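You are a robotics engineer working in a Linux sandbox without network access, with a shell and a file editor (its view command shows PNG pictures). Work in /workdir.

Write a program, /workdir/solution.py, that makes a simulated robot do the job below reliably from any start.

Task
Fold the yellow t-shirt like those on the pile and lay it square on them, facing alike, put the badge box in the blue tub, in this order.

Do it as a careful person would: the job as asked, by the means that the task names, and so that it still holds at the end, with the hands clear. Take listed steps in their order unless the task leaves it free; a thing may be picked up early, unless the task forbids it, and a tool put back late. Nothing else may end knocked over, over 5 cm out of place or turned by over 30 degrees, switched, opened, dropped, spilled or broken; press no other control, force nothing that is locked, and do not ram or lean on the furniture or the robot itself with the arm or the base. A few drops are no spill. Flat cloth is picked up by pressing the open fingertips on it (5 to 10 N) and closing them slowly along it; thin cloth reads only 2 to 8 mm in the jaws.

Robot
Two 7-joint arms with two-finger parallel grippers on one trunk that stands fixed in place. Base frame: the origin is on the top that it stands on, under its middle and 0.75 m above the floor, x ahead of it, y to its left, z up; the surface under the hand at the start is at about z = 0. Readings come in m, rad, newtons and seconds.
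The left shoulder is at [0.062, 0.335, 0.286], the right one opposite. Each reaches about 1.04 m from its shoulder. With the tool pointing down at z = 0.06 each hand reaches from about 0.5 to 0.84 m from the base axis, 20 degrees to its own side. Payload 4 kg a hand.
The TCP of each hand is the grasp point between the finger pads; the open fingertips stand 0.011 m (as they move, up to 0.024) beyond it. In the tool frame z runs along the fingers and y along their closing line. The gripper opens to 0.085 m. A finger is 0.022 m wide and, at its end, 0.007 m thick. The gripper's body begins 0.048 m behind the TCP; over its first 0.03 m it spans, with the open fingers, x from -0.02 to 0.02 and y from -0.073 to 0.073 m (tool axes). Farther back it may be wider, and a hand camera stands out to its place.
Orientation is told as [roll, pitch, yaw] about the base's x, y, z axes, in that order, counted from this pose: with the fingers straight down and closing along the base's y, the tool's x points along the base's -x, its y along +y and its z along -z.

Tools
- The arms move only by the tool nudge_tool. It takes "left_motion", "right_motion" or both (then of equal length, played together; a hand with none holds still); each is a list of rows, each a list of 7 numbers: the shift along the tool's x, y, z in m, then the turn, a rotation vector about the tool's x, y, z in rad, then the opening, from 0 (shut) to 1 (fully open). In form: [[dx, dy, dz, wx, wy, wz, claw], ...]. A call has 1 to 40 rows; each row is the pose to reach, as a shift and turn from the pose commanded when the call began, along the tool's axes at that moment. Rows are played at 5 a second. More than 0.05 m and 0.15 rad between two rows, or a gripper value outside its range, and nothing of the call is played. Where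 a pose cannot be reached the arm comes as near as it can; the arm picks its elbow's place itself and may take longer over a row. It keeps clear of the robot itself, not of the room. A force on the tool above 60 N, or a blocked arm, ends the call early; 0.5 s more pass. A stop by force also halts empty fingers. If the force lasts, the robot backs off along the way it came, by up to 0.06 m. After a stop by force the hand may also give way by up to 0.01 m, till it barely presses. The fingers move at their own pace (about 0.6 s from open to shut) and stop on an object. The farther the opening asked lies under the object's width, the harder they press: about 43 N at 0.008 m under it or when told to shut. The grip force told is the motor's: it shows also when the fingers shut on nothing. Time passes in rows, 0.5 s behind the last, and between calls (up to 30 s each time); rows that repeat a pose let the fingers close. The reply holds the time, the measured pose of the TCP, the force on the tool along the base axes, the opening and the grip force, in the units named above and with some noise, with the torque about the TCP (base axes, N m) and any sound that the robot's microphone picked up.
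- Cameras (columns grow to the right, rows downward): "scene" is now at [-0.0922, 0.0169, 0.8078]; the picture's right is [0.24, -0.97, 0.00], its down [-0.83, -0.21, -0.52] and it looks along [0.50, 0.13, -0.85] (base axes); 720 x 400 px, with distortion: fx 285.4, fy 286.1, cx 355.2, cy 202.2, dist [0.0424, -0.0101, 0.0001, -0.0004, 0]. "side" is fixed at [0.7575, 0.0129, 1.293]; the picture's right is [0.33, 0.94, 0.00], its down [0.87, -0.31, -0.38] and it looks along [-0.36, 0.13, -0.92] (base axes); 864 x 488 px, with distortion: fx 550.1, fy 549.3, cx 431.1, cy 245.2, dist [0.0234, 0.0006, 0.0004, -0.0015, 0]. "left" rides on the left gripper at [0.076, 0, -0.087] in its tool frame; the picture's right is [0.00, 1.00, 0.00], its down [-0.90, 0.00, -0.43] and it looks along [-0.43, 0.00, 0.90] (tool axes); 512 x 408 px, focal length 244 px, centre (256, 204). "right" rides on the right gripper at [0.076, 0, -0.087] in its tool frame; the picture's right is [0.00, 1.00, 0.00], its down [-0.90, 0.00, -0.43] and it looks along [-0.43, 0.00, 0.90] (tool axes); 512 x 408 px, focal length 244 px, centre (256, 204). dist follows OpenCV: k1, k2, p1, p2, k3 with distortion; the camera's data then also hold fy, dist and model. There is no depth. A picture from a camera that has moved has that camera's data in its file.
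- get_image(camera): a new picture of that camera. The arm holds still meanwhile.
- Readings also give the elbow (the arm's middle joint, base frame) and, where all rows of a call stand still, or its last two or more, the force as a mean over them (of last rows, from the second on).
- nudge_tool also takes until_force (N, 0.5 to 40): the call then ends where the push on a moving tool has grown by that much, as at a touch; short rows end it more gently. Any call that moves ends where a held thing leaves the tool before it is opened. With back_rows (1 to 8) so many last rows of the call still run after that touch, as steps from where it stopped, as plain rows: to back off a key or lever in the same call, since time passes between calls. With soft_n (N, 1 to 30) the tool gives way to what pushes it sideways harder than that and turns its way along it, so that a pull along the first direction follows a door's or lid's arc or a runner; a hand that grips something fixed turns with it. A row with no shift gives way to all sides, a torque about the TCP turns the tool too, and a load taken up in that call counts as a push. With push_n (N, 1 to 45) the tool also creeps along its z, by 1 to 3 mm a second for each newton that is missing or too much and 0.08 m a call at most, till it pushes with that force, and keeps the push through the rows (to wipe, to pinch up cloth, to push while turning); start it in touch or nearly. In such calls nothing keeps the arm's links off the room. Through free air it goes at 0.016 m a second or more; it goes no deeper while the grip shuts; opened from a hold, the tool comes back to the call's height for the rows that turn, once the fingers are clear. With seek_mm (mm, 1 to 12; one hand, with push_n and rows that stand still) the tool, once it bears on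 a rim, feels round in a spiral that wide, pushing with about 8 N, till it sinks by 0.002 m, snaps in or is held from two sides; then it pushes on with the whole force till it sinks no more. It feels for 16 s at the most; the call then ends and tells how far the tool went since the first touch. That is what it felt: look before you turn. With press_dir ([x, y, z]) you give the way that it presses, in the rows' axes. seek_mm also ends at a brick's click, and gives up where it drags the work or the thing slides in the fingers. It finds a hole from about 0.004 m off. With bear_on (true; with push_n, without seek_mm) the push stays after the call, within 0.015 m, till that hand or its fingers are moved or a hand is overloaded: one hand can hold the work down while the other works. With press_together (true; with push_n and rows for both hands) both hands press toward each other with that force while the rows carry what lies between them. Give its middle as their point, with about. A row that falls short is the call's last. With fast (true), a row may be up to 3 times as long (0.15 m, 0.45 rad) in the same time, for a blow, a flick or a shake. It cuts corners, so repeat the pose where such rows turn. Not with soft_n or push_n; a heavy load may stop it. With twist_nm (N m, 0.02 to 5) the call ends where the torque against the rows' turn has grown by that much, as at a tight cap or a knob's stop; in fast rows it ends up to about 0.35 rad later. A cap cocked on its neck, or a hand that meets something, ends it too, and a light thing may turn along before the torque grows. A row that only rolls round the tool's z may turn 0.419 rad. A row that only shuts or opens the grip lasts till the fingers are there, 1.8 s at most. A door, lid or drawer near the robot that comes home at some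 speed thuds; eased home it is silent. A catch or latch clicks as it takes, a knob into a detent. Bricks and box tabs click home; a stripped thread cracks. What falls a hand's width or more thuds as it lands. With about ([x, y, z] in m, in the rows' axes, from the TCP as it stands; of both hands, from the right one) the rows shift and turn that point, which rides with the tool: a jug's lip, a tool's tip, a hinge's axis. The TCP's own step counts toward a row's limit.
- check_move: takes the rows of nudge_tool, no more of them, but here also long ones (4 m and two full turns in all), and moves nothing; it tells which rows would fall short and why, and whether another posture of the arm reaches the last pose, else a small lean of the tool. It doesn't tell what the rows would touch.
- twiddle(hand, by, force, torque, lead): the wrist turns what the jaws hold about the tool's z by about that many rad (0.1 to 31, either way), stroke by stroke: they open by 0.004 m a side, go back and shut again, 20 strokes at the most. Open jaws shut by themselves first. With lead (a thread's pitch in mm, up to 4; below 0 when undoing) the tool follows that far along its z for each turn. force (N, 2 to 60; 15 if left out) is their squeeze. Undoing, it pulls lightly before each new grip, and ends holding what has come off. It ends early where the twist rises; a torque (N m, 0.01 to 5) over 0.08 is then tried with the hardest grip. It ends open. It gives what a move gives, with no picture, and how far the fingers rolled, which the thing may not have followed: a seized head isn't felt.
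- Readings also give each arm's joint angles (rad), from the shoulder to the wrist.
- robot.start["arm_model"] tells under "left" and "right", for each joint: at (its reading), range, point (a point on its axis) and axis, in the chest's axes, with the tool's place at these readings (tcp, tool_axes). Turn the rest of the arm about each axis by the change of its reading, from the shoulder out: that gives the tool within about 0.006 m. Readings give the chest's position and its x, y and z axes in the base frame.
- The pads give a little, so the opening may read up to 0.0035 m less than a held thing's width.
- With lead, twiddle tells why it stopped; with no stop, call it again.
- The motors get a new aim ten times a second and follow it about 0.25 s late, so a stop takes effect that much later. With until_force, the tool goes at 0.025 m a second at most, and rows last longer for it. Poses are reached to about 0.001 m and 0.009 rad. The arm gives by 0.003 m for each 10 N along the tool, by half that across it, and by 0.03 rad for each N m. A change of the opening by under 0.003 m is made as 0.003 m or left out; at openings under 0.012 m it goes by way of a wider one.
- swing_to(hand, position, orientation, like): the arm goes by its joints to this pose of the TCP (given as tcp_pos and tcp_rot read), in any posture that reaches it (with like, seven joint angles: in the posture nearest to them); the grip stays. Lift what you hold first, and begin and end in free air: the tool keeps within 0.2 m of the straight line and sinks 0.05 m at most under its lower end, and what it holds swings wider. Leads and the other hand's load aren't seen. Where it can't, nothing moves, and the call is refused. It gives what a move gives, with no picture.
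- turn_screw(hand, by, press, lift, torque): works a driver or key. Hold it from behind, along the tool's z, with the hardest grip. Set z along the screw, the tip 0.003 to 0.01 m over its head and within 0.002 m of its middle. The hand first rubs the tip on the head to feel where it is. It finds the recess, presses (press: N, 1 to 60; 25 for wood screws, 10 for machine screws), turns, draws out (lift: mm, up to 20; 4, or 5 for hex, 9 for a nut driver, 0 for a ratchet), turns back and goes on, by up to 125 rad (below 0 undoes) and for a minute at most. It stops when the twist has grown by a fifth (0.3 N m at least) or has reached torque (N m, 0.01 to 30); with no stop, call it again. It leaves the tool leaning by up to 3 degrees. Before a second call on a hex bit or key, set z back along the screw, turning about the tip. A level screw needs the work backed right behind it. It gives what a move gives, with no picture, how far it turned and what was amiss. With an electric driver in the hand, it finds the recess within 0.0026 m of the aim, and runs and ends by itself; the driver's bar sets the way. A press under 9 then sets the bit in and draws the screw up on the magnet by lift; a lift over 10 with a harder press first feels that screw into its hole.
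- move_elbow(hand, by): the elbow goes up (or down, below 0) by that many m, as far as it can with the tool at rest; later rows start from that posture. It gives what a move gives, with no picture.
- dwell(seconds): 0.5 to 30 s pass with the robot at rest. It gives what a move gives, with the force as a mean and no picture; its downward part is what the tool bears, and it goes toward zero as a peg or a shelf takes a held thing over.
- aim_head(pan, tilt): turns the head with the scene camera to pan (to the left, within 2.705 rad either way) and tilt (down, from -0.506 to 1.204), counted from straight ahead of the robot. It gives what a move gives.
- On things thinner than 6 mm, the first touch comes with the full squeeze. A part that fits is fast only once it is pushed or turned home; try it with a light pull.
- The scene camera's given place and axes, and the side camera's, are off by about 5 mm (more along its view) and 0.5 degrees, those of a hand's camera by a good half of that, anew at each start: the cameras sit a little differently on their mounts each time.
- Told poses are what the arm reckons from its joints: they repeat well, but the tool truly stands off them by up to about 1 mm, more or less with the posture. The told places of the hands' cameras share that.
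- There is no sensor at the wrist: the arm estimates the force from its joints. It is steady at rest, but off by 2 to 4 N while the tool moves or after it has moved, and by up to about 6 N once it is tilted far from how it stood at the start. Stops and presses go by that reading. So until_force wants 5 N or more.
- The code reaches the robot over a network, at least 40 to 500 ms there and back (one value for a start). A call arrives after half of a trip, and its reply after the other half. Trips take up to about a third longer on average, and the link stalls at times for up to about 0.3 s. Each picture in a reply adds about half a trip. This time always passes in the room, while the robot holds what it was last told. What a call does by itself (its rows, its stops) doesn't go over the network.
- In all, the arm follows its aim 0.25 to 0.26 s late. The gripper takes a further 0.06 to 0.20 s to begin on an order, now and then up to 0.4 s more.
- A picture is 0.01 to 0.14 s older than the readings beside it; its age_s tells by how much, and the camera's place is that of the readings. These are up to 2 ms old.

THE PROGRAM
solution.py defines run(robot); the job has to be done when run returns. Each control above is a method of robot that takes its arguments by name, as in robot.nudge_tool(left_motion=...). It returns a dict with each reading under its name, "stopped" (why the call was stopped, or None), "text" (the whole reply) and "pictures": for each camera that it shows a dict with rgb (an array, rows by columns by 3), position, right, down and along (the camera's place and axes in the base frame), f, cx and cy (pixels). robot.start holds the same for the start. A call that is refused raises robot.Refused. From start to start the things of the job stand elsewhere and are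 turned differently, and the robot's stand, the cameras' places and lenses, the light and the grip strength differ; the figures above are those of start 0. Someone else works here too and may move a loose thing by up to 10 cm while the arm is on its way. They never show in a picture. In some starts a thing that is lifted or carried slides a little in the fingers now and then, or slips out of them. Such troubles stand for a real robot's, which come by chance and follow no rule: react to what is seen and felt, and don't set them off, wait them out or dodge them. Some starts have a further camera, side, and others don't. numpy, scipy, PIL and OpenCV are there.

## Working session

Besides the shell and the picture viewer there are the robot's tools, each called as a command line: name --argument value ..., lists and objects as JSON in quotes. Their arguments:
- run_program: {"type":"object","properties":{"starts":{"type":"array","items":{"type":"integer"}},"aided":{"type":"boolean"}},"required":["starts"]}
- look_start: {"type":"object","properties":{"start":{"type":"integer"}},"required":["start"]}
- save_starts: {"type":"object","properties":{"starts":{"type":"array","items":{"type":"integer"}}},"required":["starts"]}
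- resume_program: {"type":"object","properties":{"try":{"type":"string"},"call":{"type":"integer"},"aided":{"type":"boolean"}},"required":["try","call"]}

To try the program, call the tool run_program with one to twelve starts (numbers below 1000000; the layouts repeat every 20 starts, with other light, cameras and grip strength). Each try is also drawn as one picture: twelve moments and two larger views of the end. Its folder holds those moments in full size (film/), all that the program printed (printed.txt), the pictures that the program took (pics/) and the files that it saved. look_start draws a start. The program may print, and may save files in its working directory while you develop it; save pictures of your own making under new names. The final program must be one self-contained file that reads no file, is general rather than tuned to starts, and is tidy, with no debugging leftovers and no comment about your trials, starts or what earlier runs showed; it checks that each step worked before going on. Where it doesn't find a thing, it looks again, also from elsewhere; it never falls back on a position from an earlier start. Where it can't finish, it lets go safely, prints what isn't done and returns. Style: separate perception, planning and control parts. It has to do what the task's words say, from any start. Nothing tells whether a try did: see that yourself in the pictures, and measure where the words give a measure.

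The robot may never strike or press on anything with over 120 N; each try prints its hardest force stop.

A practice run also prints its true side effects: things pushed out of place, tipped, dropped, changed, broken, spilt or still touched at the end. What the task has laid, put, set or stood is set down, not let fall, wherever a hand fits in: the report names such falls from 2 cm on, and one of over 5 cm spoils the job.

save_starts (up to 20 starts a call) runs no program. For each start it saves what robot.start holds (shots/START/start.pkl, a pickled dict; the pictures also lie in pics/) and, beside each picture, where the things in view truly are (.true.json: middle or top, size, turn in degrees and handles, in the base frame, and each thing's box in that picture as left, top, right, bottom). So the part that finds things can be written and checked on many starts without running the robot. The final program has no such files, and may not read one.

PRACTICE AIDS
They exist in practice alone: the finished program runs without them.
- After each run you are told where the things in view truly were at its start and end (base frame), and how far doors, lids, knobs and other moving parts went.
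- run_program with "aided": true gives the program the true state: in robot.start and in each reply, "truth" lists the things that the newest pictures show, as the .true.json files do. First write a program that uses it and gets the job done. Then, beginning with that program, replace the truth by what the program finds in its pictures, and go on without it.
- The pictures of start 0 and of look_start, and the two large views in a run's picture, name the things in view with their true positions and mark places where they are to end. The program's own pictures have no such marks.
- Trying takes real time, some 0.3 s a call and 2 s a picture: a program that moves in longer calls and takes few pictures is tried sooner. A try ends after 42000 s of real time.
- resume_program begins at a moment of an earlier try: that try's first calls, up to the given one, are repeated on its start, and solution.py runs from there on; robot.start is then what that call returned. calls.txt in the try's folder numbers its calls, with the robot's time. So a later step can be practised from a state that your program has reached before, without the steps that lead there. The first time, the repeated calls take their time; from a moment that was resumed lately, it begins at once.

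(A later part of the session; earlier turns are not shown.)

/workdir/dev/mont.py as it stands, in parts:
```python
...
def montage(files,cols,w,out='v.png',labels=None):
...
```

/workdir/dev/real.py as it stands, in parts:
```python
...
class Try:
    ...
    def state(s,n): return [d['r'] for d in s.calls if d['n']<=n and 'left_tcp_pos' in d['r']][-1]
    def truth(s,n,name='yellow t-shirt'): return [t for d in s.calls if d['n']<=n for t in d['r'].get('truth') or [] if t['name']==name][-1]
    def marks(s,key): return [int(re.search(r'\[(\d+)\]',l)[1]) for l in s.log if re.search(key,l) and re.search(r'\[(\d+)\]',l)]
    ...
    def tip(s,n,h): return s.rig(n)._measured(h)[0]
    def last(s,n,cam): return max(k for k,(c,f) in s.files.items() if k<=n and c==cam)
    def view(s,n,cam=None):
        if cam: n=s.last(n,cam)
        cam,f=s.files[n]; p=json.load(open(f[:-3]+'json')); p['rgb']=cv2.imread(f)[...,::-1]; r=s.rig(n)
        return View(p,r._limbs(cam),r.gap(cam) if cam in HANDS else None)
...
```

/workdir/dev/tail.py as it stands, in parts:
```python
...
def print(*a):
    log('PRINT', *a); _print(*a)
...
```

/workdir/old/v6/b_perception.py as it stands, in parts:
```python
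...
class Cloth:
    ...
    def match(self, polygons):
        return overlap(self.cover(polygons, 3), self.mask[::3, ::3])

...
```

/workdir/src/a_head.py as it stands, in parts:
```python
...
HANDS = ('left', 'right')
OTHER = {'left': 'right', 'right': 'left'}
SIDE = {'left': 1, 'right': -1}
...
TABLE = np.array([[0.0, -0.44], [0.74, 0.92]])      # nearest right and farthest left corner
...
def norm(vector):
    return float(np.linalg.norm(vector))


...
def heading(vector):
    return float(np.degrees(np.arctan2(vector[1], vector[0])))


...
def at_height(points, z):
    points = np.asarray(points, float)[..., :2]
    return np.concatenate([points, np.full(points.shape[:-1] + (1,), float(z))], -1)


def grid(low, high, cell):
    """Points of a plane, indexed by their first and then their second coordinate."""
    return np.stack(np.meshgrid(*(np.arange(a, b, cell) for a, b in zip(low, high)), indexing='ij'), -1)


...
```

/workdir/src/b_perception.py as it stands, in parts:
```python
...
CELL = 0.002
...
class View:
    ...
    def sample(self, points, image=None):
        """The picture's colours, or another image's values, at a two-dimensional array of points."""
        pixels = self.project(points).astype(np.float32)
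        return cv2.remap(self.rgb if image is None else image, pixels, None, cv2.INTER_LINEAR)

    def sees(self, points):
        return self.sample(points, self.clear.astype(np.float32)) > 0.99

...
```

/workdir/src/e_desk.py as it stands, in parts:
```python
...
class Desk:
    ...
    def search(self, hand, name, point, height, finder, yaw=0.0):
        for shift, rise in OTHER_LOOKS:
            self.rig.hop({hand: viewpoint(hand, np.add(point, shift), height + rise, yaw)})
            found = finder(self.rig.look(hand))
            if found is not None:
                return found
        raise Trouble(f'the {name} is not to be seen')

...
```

View /workdir/sim/v.png

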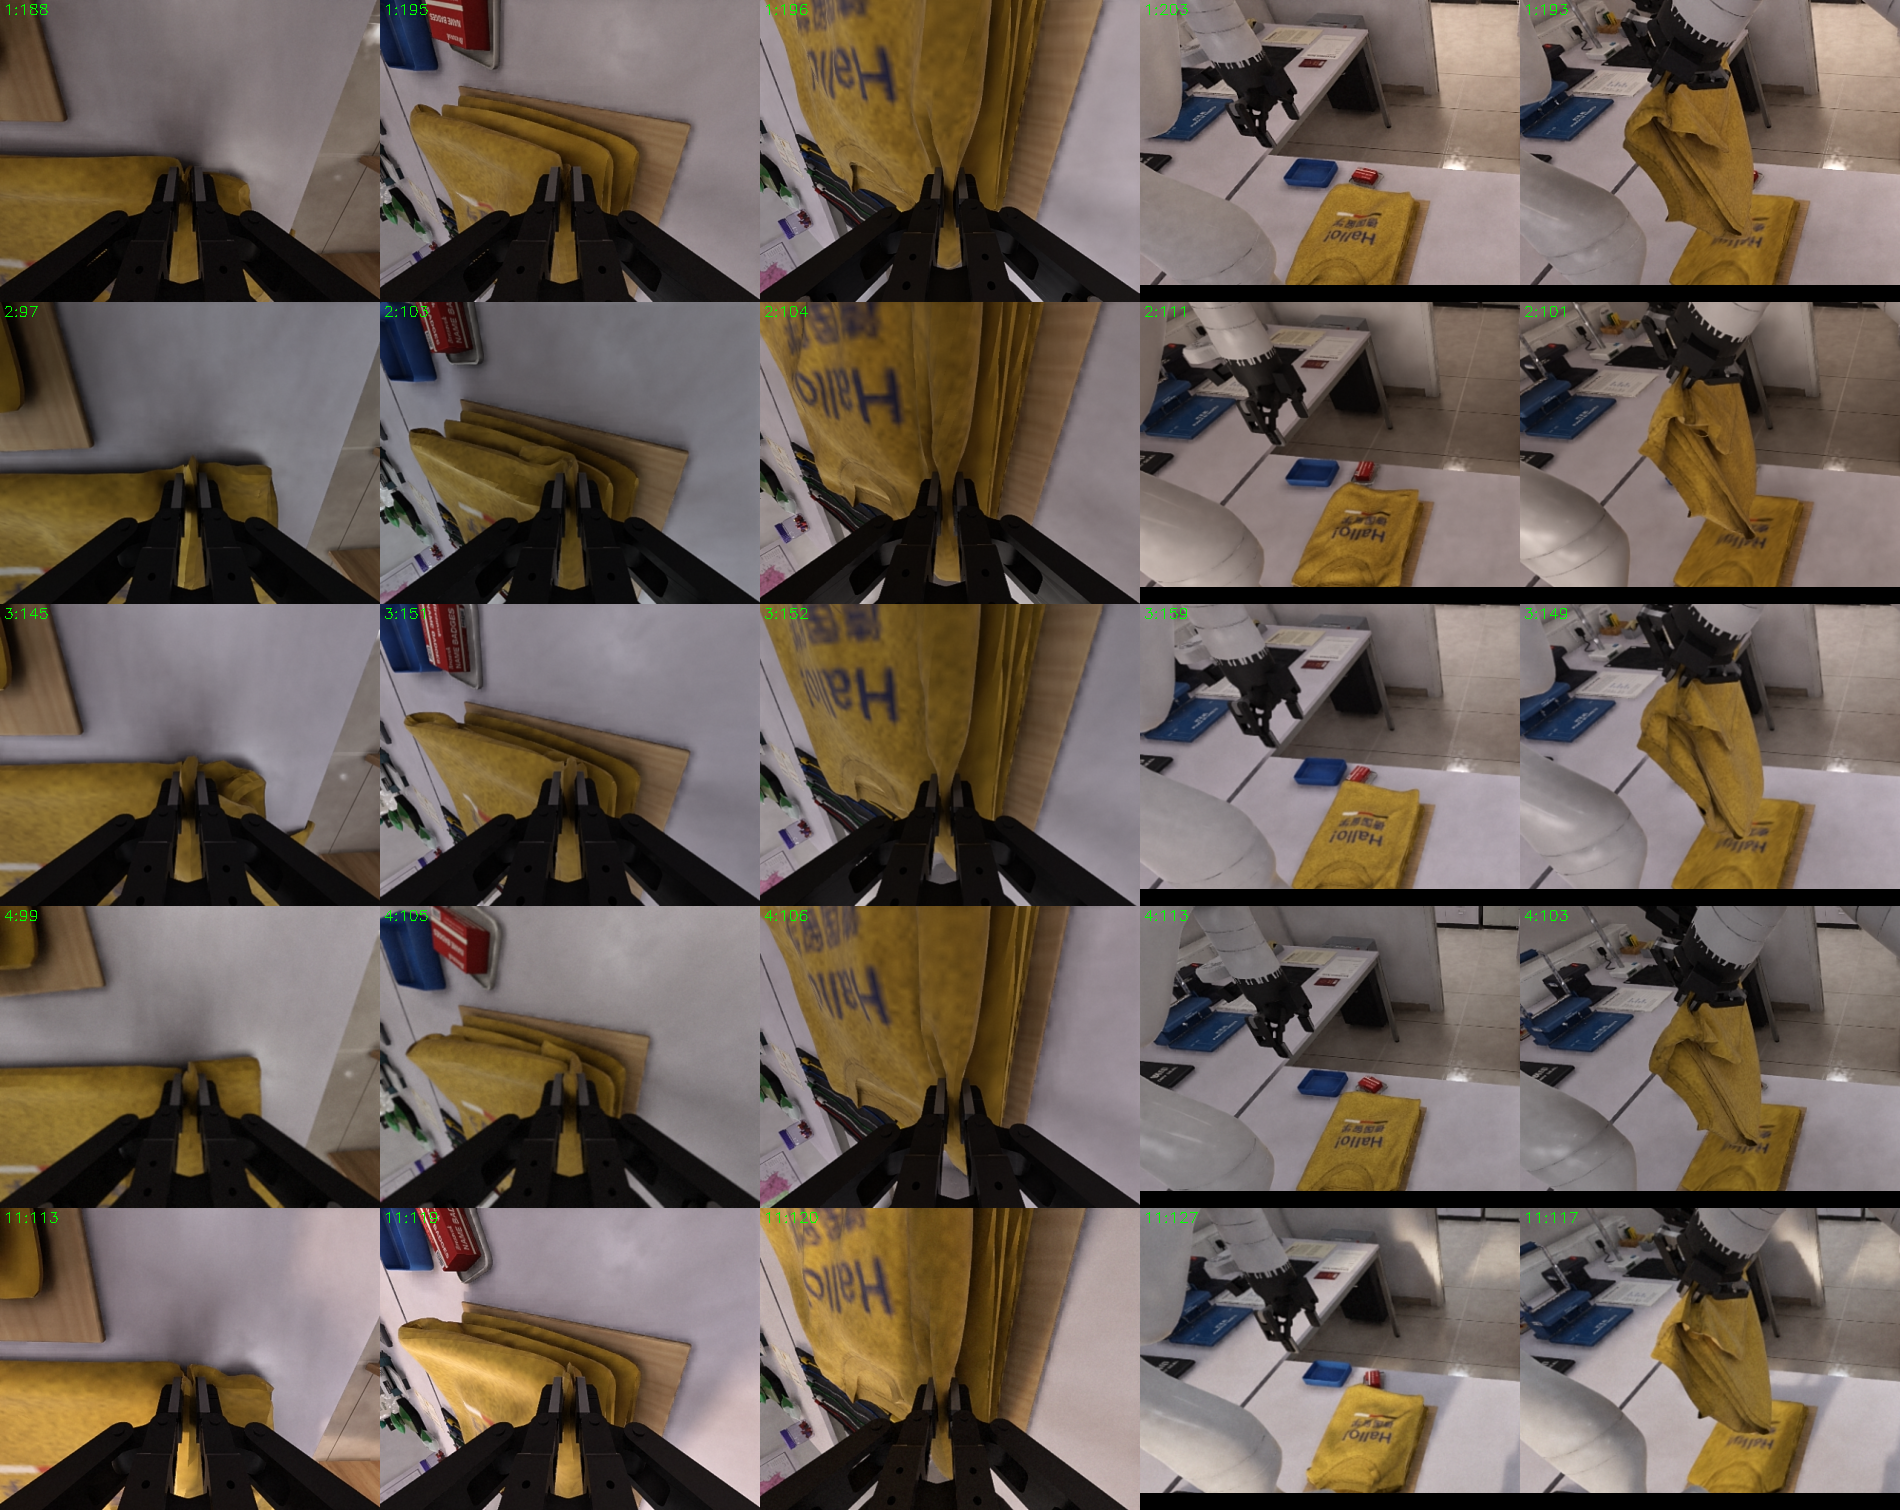

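```bash
cd /workdir; cat > dev/an13.py <<'EOF'
"""shake-out table"""
import sys; sys.path.insert(0,'/workdir/dev')
from real import *
for run in sys.argv[1:]:
  for d in sorted(glob.glob(f'/workdir/runs/{run}_start*'),key=lambda d:int(d.split('start')[1])):
    lane=int(d.split('start')[1])
    try: T=Try(run,lane)
    except Exception as e: print(d,e); continue
    L=T.log
    for i,l in enumerate(L):
        if not re.search(r'< .*take_corners None',l): continue
        n=int(re.search(r'\[(\d+)\]',l)[1])
        j=max(k for k in range(i) if re.search(r'< .*pick_up',L[k])); pick=L[j].split()[-2:]
        nh=sum('< ' in x and 'hand_over' in x for x in L[j:i])
        nt=[m for m in T.marks(r'< .*take_tip None') if m<n][-1]
        k=max(c['n'] for c in T.calls if c['n']<nt and c['name']=='get_image' and c['kw']['camera'] in HANDS)
        taker=[c for c in T.calls if c['n']==k][0]['kw']['camera']; holder=OTHER[taker]
        t=T.truth(k); P=np.array(t['own_corners']+[t['neck']]); H=T.tip(nt,holder); G=T.tip(nt,taker)
        a=np.linalg.norm(P[:4]-H,axis=1).argmin(); b=np.linalg.norm(P[:4]-G,axis=1).argmin()
        rest=[q for q in range(5) if q not in(a,b)]
        def w(p):
            s=(p[2]-H[2])/(P[b][2]-H[2]); o=(p-(H+s*(P[b]-H)))[:2]*(1,SIDE[holder]); return f'{heading(o):5.0f}/{norm(o):.2f}'
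        out=[x.strip() for x in L[i:i+60] if re.match(r'\s+find_(neck|print)',x)][:2]
        res='PRINT' if out and 'P(' in out[0] else 'NECK '+out[1].split()[1] if len(out)>1 and 'P(' in out[1] else 'bad '
        off=(P[b]-H)[:2]*(1,SIDE[holder])
        print(run,f'{lane:2d} {n:3d}',f'{pick[0][7:]:11s}{pick[1]:5s}',nh,f'holder {holder[0]}{a} {norm(P[a]-H):.2f} taker {b} {norm(P[b]-G):.2f} len {norm(H-G):.3f} w',T.state(nt)[holder+'_width'],T.state(nt)[taker+'_width'],f'tip {heading(off):5.0f}/{norm(off):.2f}',' '.join(f'{"0123N"[q]}:{w(P[q])}' for q in rest),res,out[-1].split()[-1] if out else '')
EOF
python3 dev/an13.py 010 011 012 013 014 015
```

```text
012 12  52            right 1 holder l1 0.03 taker 3 0.07 len 0.739 w 0.0023 0.0027 tip   -52/0.06 0: -143/0.06 2:  135/0.09 N:  128/0.09 NECK 0.0015 0.195
012 13  56            right 1 holder l1 0.03 taker 3 0.09 len 0.723 w 0.0023 0.0036 tip   -72/0.05 0:   10/0.11 2:  146/0.05 N:  125/0.16 NECK 0.0022 0.213
012 14  50            right 1 holder l1 0.04 taker 3 0.10 len 0.727 w 0.0023 0.0023 tip   -66/0.08 0: -176/0.08 2:  150/0.11 N:  133/0.08 NECK 0.0020 0.211
012 15  52            right 1 holder l1 0.03 taker 3 0.09 len 0.731 w 0.0024 0.0043 tip  -115/0.04 0:   22/0.06 2:  118/0.10 N:   94/0.03 NECK 0.0016 0.200
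012 16  58            right 1 holder l1 0.04 taker 3 0.13 len 0.723 w 0.0023 0.0023 tip  -107/0.07 0:   57/0.09 2:  129/0.07 N:  104/0.08 NECK 0.0017 0.204
013  2  58            right 1 holder l1 0.03 taker 3 0.13 len 0.725 w 0.0023 0.0023 tip   -95/0.03 0:   25/0.03 2:  101/0.11 N:  112/0.03 NECK 0.0014 0.207
013  2 152 _by_collar right 1 holder l1 0.03 taker 3 0.17 len 0.701 w 0.0037 0.0055 tip  -110/0.09 0:   53/0.14 2:  149/0.08 N:  102/0.17 NECK 0.0014 0.184
013  3  70            right 1 holder l1 0.04 taker 3 0.06 len 0.725 w 0.0028 0.0044 tip    23/0.06 0: -146/0.12 2:  163/0.08 N:  175/0.07 NECK 0.0012 0.197
013  3 166 _by_collar right 1 holder l1 0.02 taker 3 0.06 len 0.744 w 0.002 0.0024 tip  -165/0.05 0:   26/0.11 2:  -48/0.05 N:  -38/0.07 NECK 0.0012 0.231
013 17  66            right 1 holder l1 0.03 taker 3 0.09 len 0.730 w 0.0025 0.004 tip  -125/0.04 0:   41/0.11 2:  110/0.11 N:  124/0.03 NECK 0.0014 0.210
013 18  54            right 1 holder l1 0.04 taker 3 0.04 len 0.750 w 0.002 0.0023 tip     8/0.06 0: -157/0.12 2:  147/0.09 N: -112/0.07 NECK 0.0014 0.228
013 18 150 _by_collar right 1 holder l1 0.03 taker 3 0.05 len 0.712 w 0.0023 0.0023 tip   107/0.12 0: -150/0.09 2:  -98/0.09 N:  -43/0.19 NECK 0.0013 0.258
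013 19  60            right 1 holder l1 0.03 taker 3 0.08 len 0.715 w 0.0025 0.0025 tip   -74/0.04 0:   54/0.09 2:  152/0.07 N:  136/0.15 NECK 0.0015 0.211
013 19 156 _by_collar right 1 holder l1 0.02 taker 3 0.08 len 0.702 w 0.0028 0.0015 tip    -4/0.09 0:  139/0.06 2: -173/0.13 N: -176/0.07 PRINT 0.138
013 19 189            left  1 holder r2 0.02 taker 0 0.05 len 0.747 w 0.0025 0.0025 tip   131/0.04 1:  -23/0.06 3:  -81/0.10 N:   52/0.05 PRINT 0.205
013 19 220 _by_collar right 1 holder l1 0.06 taker 3 0.04 len 0.702 w 0.0028 0.0037 tip    -9/0.06 0: -152/0.10 2:   44/0.06 N:  157/0.07 NECK 0.0018 0.201
014  5  54            right 1 holder l1 0.03 taker 3 0.08 len 0.732 w 0.0024 0.0035 tip   -84/0.05 0:   65/0.10 2:  132/0.13 N: -177/0.06 NECK 0.0013 0.211
014  6  66            right 1 holder l1 0.04 taker 3 0.14 len 0.726 w 0.0025 0.0048 tip   -64/0.06 0:   78/0.05 2:  149/0.08 N:  129/0.09 NECK 0.0013 0.206
014  7  74            right 1 holder l1 0.03 taker 3 0.05 len 0.741 w 0.0024 0.0031 tip  -133/0.04 0:   26/0.04 2:  129/0.09 N:   92/0.06 NECK 0.0017 0.214
014  8  62            right 1 holder l0 0.13 taker 2 0.10 len 0.688 w 0.0029 0.0076 tip   177/0.08 1: -143/0.04 3:  -82/0.07 N:   49/0.11 PRINT 0.168
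014  8  97 _by_collar right 1 holder l1 0.04 taker 3 0.13 len 0.682 w 0.004 0.0032 tip   -28/0.09 0:  129/0.08 2: -103/0.03 N: -160/0.10 bad  0.144
014  8 128            left  1 holder r2 0.06 taker 0 0.04 len 0.762 w 0.0025 0.0036 tip    47/0.05 1: -163/0.09 3: -150/0.09 N: -132/0.11 PRINT 0.154
014  8 161 _by_collar right 1 holder l1 0.03 taker 3 0.07 len 0.729 w 0.0025 0.0025 tip    29/0.11 0: -175/0.14 2:  157/0.10 N: -146/0.19 bad  0.213
014  8 190            left  1 holder r2 0.04 taker 0 0.04 len 0.727 w 0.0051 0.0036 tip   116/0.03 1:  -13/0.07 3:  108/0.08 N:  127/0.04 bad  0.075
014  8 230            right 1 holder l3 0.10 taker 1 0.06 len 0.705 w 0.0036 0.0015 tip   -85/0.03 0:  -50/0.06 2:   13/0.10 N:   35/0.05 PRINT 0.162
014  8 288            right 1 holder l1 0.05 taker 3 0.11 len 0.698 w 0.0015 0.0025 tip   -36/0.06 0:  166/0.10 2:  -20/0.04 N:  120/0.10 NECK 0.0024 0.168
014  9  58            right 1 holder l1 0.03 taker 3 0.05 len 0.729 w 0.0024 0.0024 tip    30/0.08 0: -102/0.10 2:  170/0.13 N: -178/0.10 NECK 0.0024 0.215
015  0  55            right 1 holder l1 0.03 taker 3 0.12 len 0.729 w 0.0024 0.0024 tip   -77/0.02 0:   21/0.07 2:  119/0.09 N:  149/0.04 NECK 0.0035 0.197
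015  0 104 _by_collar right 1 holder l1 0.04 taker 3 0.10 len 0.705 w 0.0036 0.0053 tip  -102/0.06 0: -104/0.04 2:   28/0.08 N:   24/0.02 bad  0.157
015  0 154            right 3 holder l3 0.03 taker 1 0.04 len 0.732 w 0.0043 0.0031 tip  -165/0.06 0:   88/0.08 2:   35/0.04 N:   28/0.10 PRINT 0.197
015  0 185 _by_collar left  1 holder r0 0.06 taker 2 0.05 len 0.709 w 0.0031 0.0043 tip     2/0.03 1: -163/0.08 3: -123/0.10 N:  128/0.09 bad  0.138
015  0 215            right 1 holder l3 0.04 taker 1 0.04 len 0.742 w 0.0024 0.0024 tip  -179/0.08 0:   35/0.07 2:   14/0.18 N:   96/0.08 PRINT 0.224
015  0 252 _by_collar left  1 holder r0 0.03 taker 2 0.06 len 0.733 w 0.0024 0.0031 tip    26/0.04 1: -134/0.10 3:   -7/0.05 N: -137/0.09 bad  0.127
015  0 288            right 1 holder l3 0.13 taker 1 0.05 len 0.776 w 0.0012 0.0041 tip   -47/0.06 0:   97/0.11 2:  112/0.10 N:   92/0.11 bad  0.201
015  0 326            left  1 holder r1 0.03 taker 3 0.05 len 0.752 w 0.0031 0.0036 tip   -25/0.05 0:  147/0.11 2:  142/0.12 N:  144/0.08 NECK 0.0019 0.199
015  0 374            right 1 holder l2 0.19 taker 0 0.04 len 0.757 w 0.0012 0.0024 tip    49/0.05 1:  -74/0.09 3:  154/0.07 N:   80/0.04 bad  0.167
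015  0 404            right 1 holder l0 0.05 taker 2 0.03 len 0.751 w 0.0031 0.0036 tip   111/0.07 1: -120/0.13 3:  -91/0.05 N: -145/0.03 PRINT 0.162
015  0 435 _by_collar right 1 holder l1 0.04 taker 3 0.07 len 0.725 w 0.0029 0.0019 tip    76/0.08 0: -134/0.12 2: -125/0.03 N: -105/0.10 bad  0.208
015  0 463            right 1 holder l0 0.04 taker 2 0.03 len 0.755 w 0.0029 0.0036 tip   131/0.06 1: -108/0.06 3:  -54/0.12 N:  -24/0.03 PRINT 0.148
015  0 494 _by_collar right 1 holder l1 0.05 taker 3 0.06 len 0.716 w 0.0024 0.0036 tip   -50/0.04 0:   69/0.07 2:  157/0.10 N:   95/0.13 NECK 0.0015 0.204
015  1  55            right 1 holder l1 0.03 taker 3 0.11 len 0.727 w 0.0022 0.0033 tip  -107/0.04 0:   26/0.04 2:  136/0.06 N:  125/0.04 NECK 0.0012 0.209
015  1 110 _by_collar right 1 holder l1 0.02 taker 3 0.06 len 0.727 w 0.003 0.0033 tip    11/0.07 0: -147/0.11 2:  169/0.04 N:  180/0.11 bad  0.180
015  1 140            right 1 holder l2 0.02 taker 0 0.05 len 0.747 w 0.0022 0.0037 tip   -23/0.04 1:  157/0.09 3:  114/0.08 N:  -42/0.06 NECK 0.0011 0.217
015  2  53            right 1 holder l1 0.03 taker 3 0.09 len 0.729 w 0.0023 0.0023 tip   -67/0.07 0: -131/0.07 2:  139/0.09 N:  133/0.12 NECK 0.0013 0.204
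015  3  65            right 1 holder l1 0.04 taker 3 0.18 len 0.710 w 0.0024 0.0056 tip  -133/0.08 0:   43/0.04 2:  157/0.07 N:   85/0.17 bad  0.150
015  3  97            left  1 holder r3 0.05 taker 1 0.06 len 0.720 w 0.0052 0.0024 tip  -121/0.06 0:  170/0.05 2:   -7/0.07 N:  -88/0.06 NECK 0.0021 0.191
015  4  53            right 1 holder l1 0.04 taker 3 0.10 len 0.723 w 0.0024 0.0036 tip   -84/0.06 0: -128/0.05 2:  147/0.11 N:   94/0.17 NECK 0.0013 0.200
015 11  67            right 3 holder l1 0.04 taker 3 0.04 len 0.740 w 0.0024 0.0024 tip     5/0.07 0:  108/0.03 2:  155/0.16 N: -174/0.17 NECK 0.0013 0.211
```

```bash
cd /workdir; cat > /tmp/a.py <<'EOF'
import sys; sys.path.insert(0,'/workdir/dev')
from real import *
ims=[];labs=[]
for lane in (0,1,2,3,4,11):
    T=Try('015',lane)
    for n in T.marks(r'< .*seam_spots'):
        t=T.truth(n); c=np.array(t['own_corners']); print(lane,n,c.round(3).tolist(),round(norm(c[0]-c[1]),3),t['top_z'],t['lies_open'])
        for k in (T.last(n,'side'),T.last(n,'right')):
            im=cv2.imread(T.files[k][1]); ims.append(im[60:440,200:680] if T.files[k][0]=='side' else im); labs.append(f'{lane}:{k}')
    print([l for l in T.log if 'stance' in l][-8:])
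mont.montage(ims[:12],4,470,labels=labs)
EOF
python3 /tmp/a.py | cut -c1-700; sed -n '/\[158\].*seam_spots/,/\[170\]/p' keep/015_start1/log.txt | cut -c1-180
```

```text
0 73 [[0.692, -0.154, 0.002], [0.696, 0.215, 0.014], [0.199, 0.307, 0.001], [0.15, -0.107, 0.001]] 0.369 0.049 0.71
['   stance [ 0.15   0.047  0.015 90.   ] 0.382', '   stance [ 0.215  0.155  0.015 90.   ] 0.757', '   stance [ 0.215  0.155  0.015 90.   ] 0.752', '   stance [ 0.215  0.155  0.015 90.   ] 0.725', '   stance [ 0.215  0.155  0.015 90.   ] 0.755', '   stance [ 0.215  0.155  0.015 90.   ] 0.717', '   stance [ 0.78   0.046  0.61  90.   ] 0.378', '   stance [ 0.15   0.046  0.015 90.   ] 0.378']
1 73 [[0.707, -0.168, 0.002], [0.71, 0.192, 0.011], [0.214, 0.32, 0.001], [0.234, -0.153, 0.001]] 0.36 0.046 0.75
1 158 [[0.697, -0.1, 0.002], [0.696, 0.259, 0.002], [0.187, 0.3, 0.001], [0.233, -0.25, 0.002]] 0.359 0.041 0.74
['   stance [ 0.215  0.155  0.015 90.   ] 0.748', '   stance [ 0.78   0.048  0.61  90.   ] 0.374', '   stance [ 0.15   0.048  0.015 90.   ] 0.374', '   stance [ 0.379  0.049  0.043 90.445] 0.384', '   stance [  0.48   -0.225   0.41  180.   ] 0.43', '   stance [  0.48   0.2    0.01 180.  ] 0.43', '   stance [0.425 0.367 0.581 8.081 0.   ] 0.242', '   stance [0.418 0.311 0.066 1.081 1.   ] 0.242']
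2 71 [[0.707, -0.171, 0.003], [0.71, 0.303, 0.011], [0.21, 0.313, 0.003], [0.226, -0.198, 0.001]] 0.474 0.048 0.79
['   stance [ 0.215  0.155  0.015 90.   ] 0.731', '   stance [ 0.78   0.045  0.61  90.   ] 0.38', '   stance [ 0.15   0.045  0.015 90.   ] 0.38', '   stance [  0.48   -0.225   0.41  180.   ] 0.424', '   stance [  0.48   0.2    0.01 180.  ] 0.424', '   stance [0.444 0.349 0.579 8.697 0.   ] 0.232', '   stance [0.438 0.292 0.064 1.697 1.   ] 0.232']
3 117 [[0.653, -0.208, 0.002], [0.718, 0.255, 0.013], [0.21, 0.288, 0.001], [0.115, -0.17, 0.018]] 0.468 0.046 0.75
['   stance [ 0.215  0.155  0.015 90.   ] 0.722', '   stance [ 0.78   0.046  0.61  90.   ] 0.378', '   stance [ 0.15   0.046  0.015 90.   ] 0.378', '   stance [ 0.364  0.06   0.043 81.291] 0.4', '   stance [  0.48   -0.225   0.41  180.   ] 0.43', '   stance [  0.48   0.2    0.01 180.  ] 0.43', '   stance [0.442 0.359 0.578 8.332 0.   ] 0.23', '   stance [0.436 0.306 0.065 1.332 1.   ] 0.23']
4 71 [[0.702, -0.187, 0.014], [0.72, 0.236, 0.002], [0.205, 0.319, 0.001], [0.221, -0.245, 0.002]] 0.424 0.038 0.78
['   stance [ 0.215  0.155  0.015 90.   ] 0.724', '   stance [ 0.78   0.046  0.61  90.   ] 0.38', '   stance [ 0.15   0.046  0.015 90.   ] 0.38', '   stance [ 0.387  0.037  0.043 87.709] 0.404', '   stance [  0.48   -0.225   0.41  180.   ] 0.431', '   stance [  0.48   0.2    0.01 180.  ] 0.431', '   stance [0.442 0.357 0.575 8.397 0.   ] 0.237', '   stance [0.435 0.311 0.064 1.397 1.   ] 0.237']
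11 85 [[0.7, -0.171, 0.004], [0.701, 0.225, 0.009], [0.194, 0.295, 0.001], [0.162, -0.182, 0.001]] 0.396 0.042 0.74
['   stance [ 0.215  0.155  0.015 90.   ] 0.742', '   stance [ 0.78   0.045  0.61  90.   ] 0.378', '   stance [ 0.15   0.045  0.015 90.   ] 0.378', '   stance [ 0.375  0.049  0.043 88.963] 0.395', '   stance [  0.48   -0.225   0.41  180.   ] 0.431', '   stance [  0.48   0.2    0.01 180.  ] 0.431', '   stance [0.433 0.352 0.581 8.273 0.   ] 0.238', '   stance [0.426 0.296 0.066 1.273 1.   ] 0.238']
< [158] t=314.8 seam_spots ([ 0.38  -0.145],[0.374 0.242])
> [158] pinch
   [159] nudge_tool 12 {'fast': True} t=319.2 dt=4.4 real=17 20:43 
        l [0.377 0.241 0.026] F[-0.7 -1.8  0. ] w=0.0455 g=0.1 q[-0.3  0.8 -0.8  2.2  1.1  0.6  0.2]
        r [ 0.379 -0.144  0.027] F[-1.  -0.1  1.5] w=0.0451 g=0.2 q[ 0.3  0.7 -0.3  2.1  0.5  0.4 -2.5]
   [160] nudge_tool 5 {'push_n': 8.0} t=327.6 dt=8.4 real=119 20:45 
        l [0.377 0.241 0.026] F[-1.8 -0.7  7.8] w=0.0085 g=5.6 q[-0.3  0.8 -0.8  2.2  1.1  0.6  0.2]
        r [ 0.38  -0.143  0.028] F[-1.3  0.2  8.8] w=0.0063 g=6.3 q[ 0.3  0.7 -0.3  2.1  0.5  0.4 -2.5]
< [160] t=327.6 pinch None
   [161] get_image  {'camera': 'left'} t=327.6 dt=0.0 real=4 20:45 
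   [162] get_image  {'camera': 'right'} t=327.6 dt=0.0 real=5 20:45 
   [163] nudge_tool 1  t=329.1 dt=1.5 real=13 20:46 
        l [0.376 0.24  0.064] F[ 0.1 -0.4 -1. ] w=0.0078 g=3.4 q[-0.4  0.7 -1.   2.2  1.   0.7  0.3]
        r [ 0.379 -0.143  0.064] F[-0.5  1.4 -0.6] w=0.0052 g=2.9 q[ 0.3  0.6 -0.4  2.1  0.4  0.6 -2.5]
   stance [ 0.379  0.049  0.043 90.445] 0.384
   [164] nudge_tool 6 {'until_force': 5} t=331.6 dt=2.5 real=27 20:46 
        l [0.377 0.264 0.064] F[ 0.6 -1.9 -0.2] w=0.0081 g=3.7 q[-0.5  0.7 -1.   2.2  1.   0.7  0.4]
        r [ 0.379 -0.166  0.064] F[-0.5  2.7 -0.4] w=0.0037 g=28.8 q[ 0.2  0.6 -0.4  2.1  0.4  0.5 -2.4]
< [164] t=331.6 tauten None
   [165] nudge_tool 23 {'fast': True} t=337.2 dt=5.6 real=65 20:47 
        l [ 0.263 -0.21   0.427] F[ 2.1 -2.1 -0.4] w=0.0037 g=24.3 q[-1.6 -0.2 -2.6  1.5 -0.5  0.9 -0.8]
        r [ 0.685 -0.237  0.428] F[-1.   0.1 -1.8] w=0.0037 g=28.7 q[-0.6  0.6 -1.1  1.1  0.2  1.1 -0.2]
   stance [  0.48   -0.225   0.41  180.   ] 0.43
   [166] get_image  {'camera': 'side'} t=337.2 dt=0.0 real=3 20:47 
   [167] get_image  {'camera': 'scene'} t=337.2 dt=0.0 real=4 20:47 
   [168] nudge_tool 15  t=341.6 dt=4.4 real=51 20:48 
        l [0.269 0.198 0.035] F[ 1.3 -2.3  3.3] w=0.0037 g=24.0 q[-2.3 -0.6 -2.6  2.3 -0.5  0.5  0.1]
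        r [0.688 0.194 0.034] F[-1.7 -0.7  4.4] w=0.0037 g=28.5 q[ 0.6  1.3 -0.4  0.6  0.5  0.9 -0.9]
   stance [  0.48   0.2    0.01 180.  ] 0.43
   [169] nudge_tool 5  t=344.3 dt=2.7 real=30 20:49 
        l [0.283 0.189 0.142] F[-0.1 -0.7 -0.5] w=0.0385 g=0.0 q[-2.1 -0.3 -2.4  2.2 -0.2  0.9 -0.2]
        r [0.657 0.167 0.133] F[0.2 0.2 0.5] w=0.0389 g=0.1 q[ 0.5  1.1 -0.5  0.8  0.5  1.  -0.9]
< [169] t=344.3 fold_in_half None
   [170] get_image  {'camera': 'side'} t=344.3 dt=0.0 real=1 20:49 
```

View /workdir/sim/v.png

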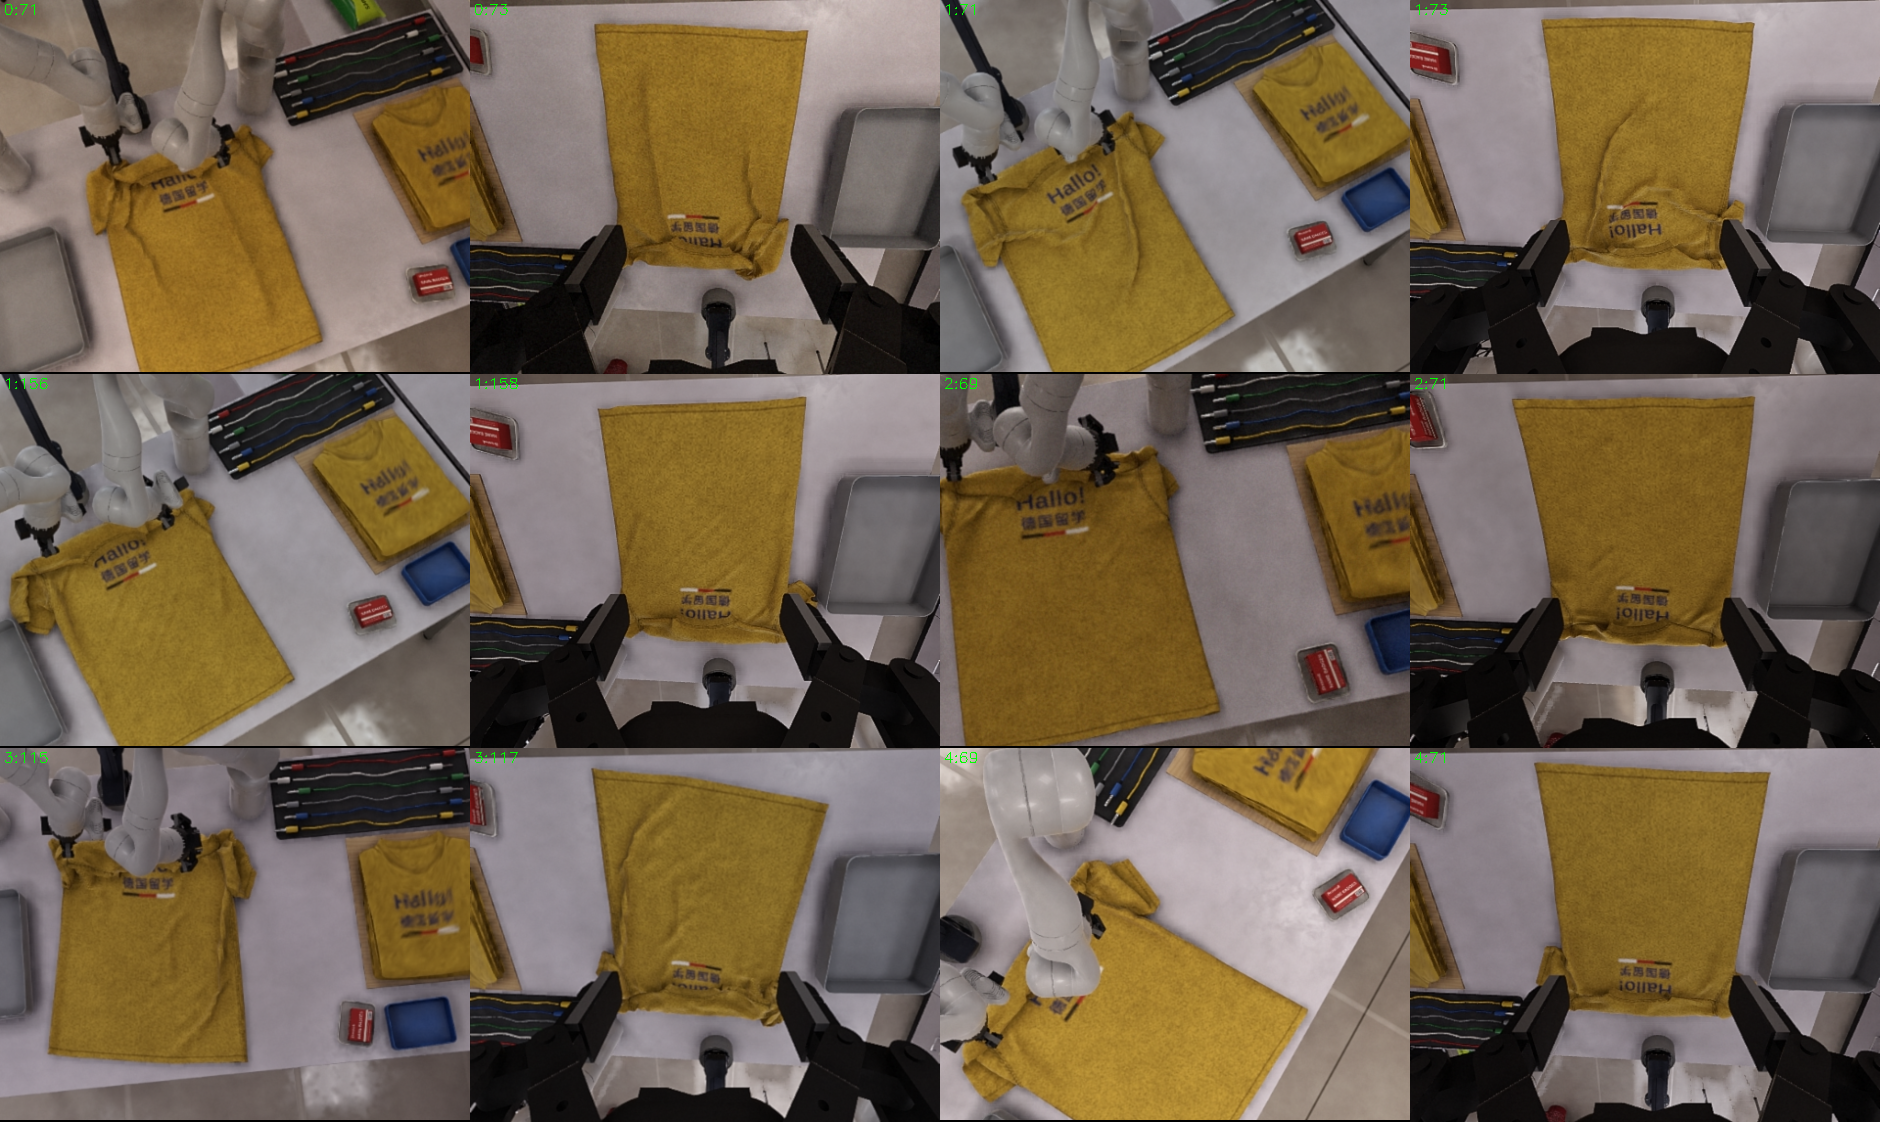

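```bash
cd /workdir; cat > dev/an14.py <<'EOF'
"""an14.py RUN:lane:n ... doubled states with true corners (n = take_corners mark)"""
import sys; sys.path.insert(0,'/workdir/dev')
from real import *
ims=[];labs=[]
def mosaic(views):
    P=at_height(grid(*TABLE,CELL),.004); col=np.zeros(P.shape,np.float32); co=np.full(P.shape[:2],np.inf)
    for v in views:
        d=np.linalg.norm(P-v.position,axis=-1)*(1 if v.on_hand else 10); b=v.sees(P)&(d<co); col[b]=v.sample(P)[b]; co[b]=d[b]
    return np.ascontiguousarray(np.uint8(np.clip(col*1.3,0,255))[...,::-1])
for spec in sys.argv[1:]:
    run,lane,n=spec.split(':'); T=Try(run,int(lane))
    ns=T.marks(r'< .*take_corners None') if n=='*' else [int(n)]
    for n in ns:
        ks=[k for k,(c,f) in T.files.items() if k>n and c=='right']
        if not ks: continue
        k=min(ks)+1; t=T.truth(k)
        im=mosaic([T.view(k,c) for c in('left','right','scene')])[::-1,::-1][20:330,130:620].copy()
        for i,p in enumerate(t['own_corners']+[t['neck']]):
            a,b=(np.array(p[:2])-TABLE[0])/CELL; cv2.putText(im,'0123N'[i],(int(679-b-130)-5,int(369-a-20)+5),0,.6,(255,0,0),2)
        ims.append(im); labs.append(f'{run}:{lane}:{n}')
mont.montage(ims,4,470,labels=labs)
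EOF
python3 dev/an14.py '015:0:*' 015:1:110 015:1:140 015:3:65 '014:8:*'
```

```text
(no output)
```

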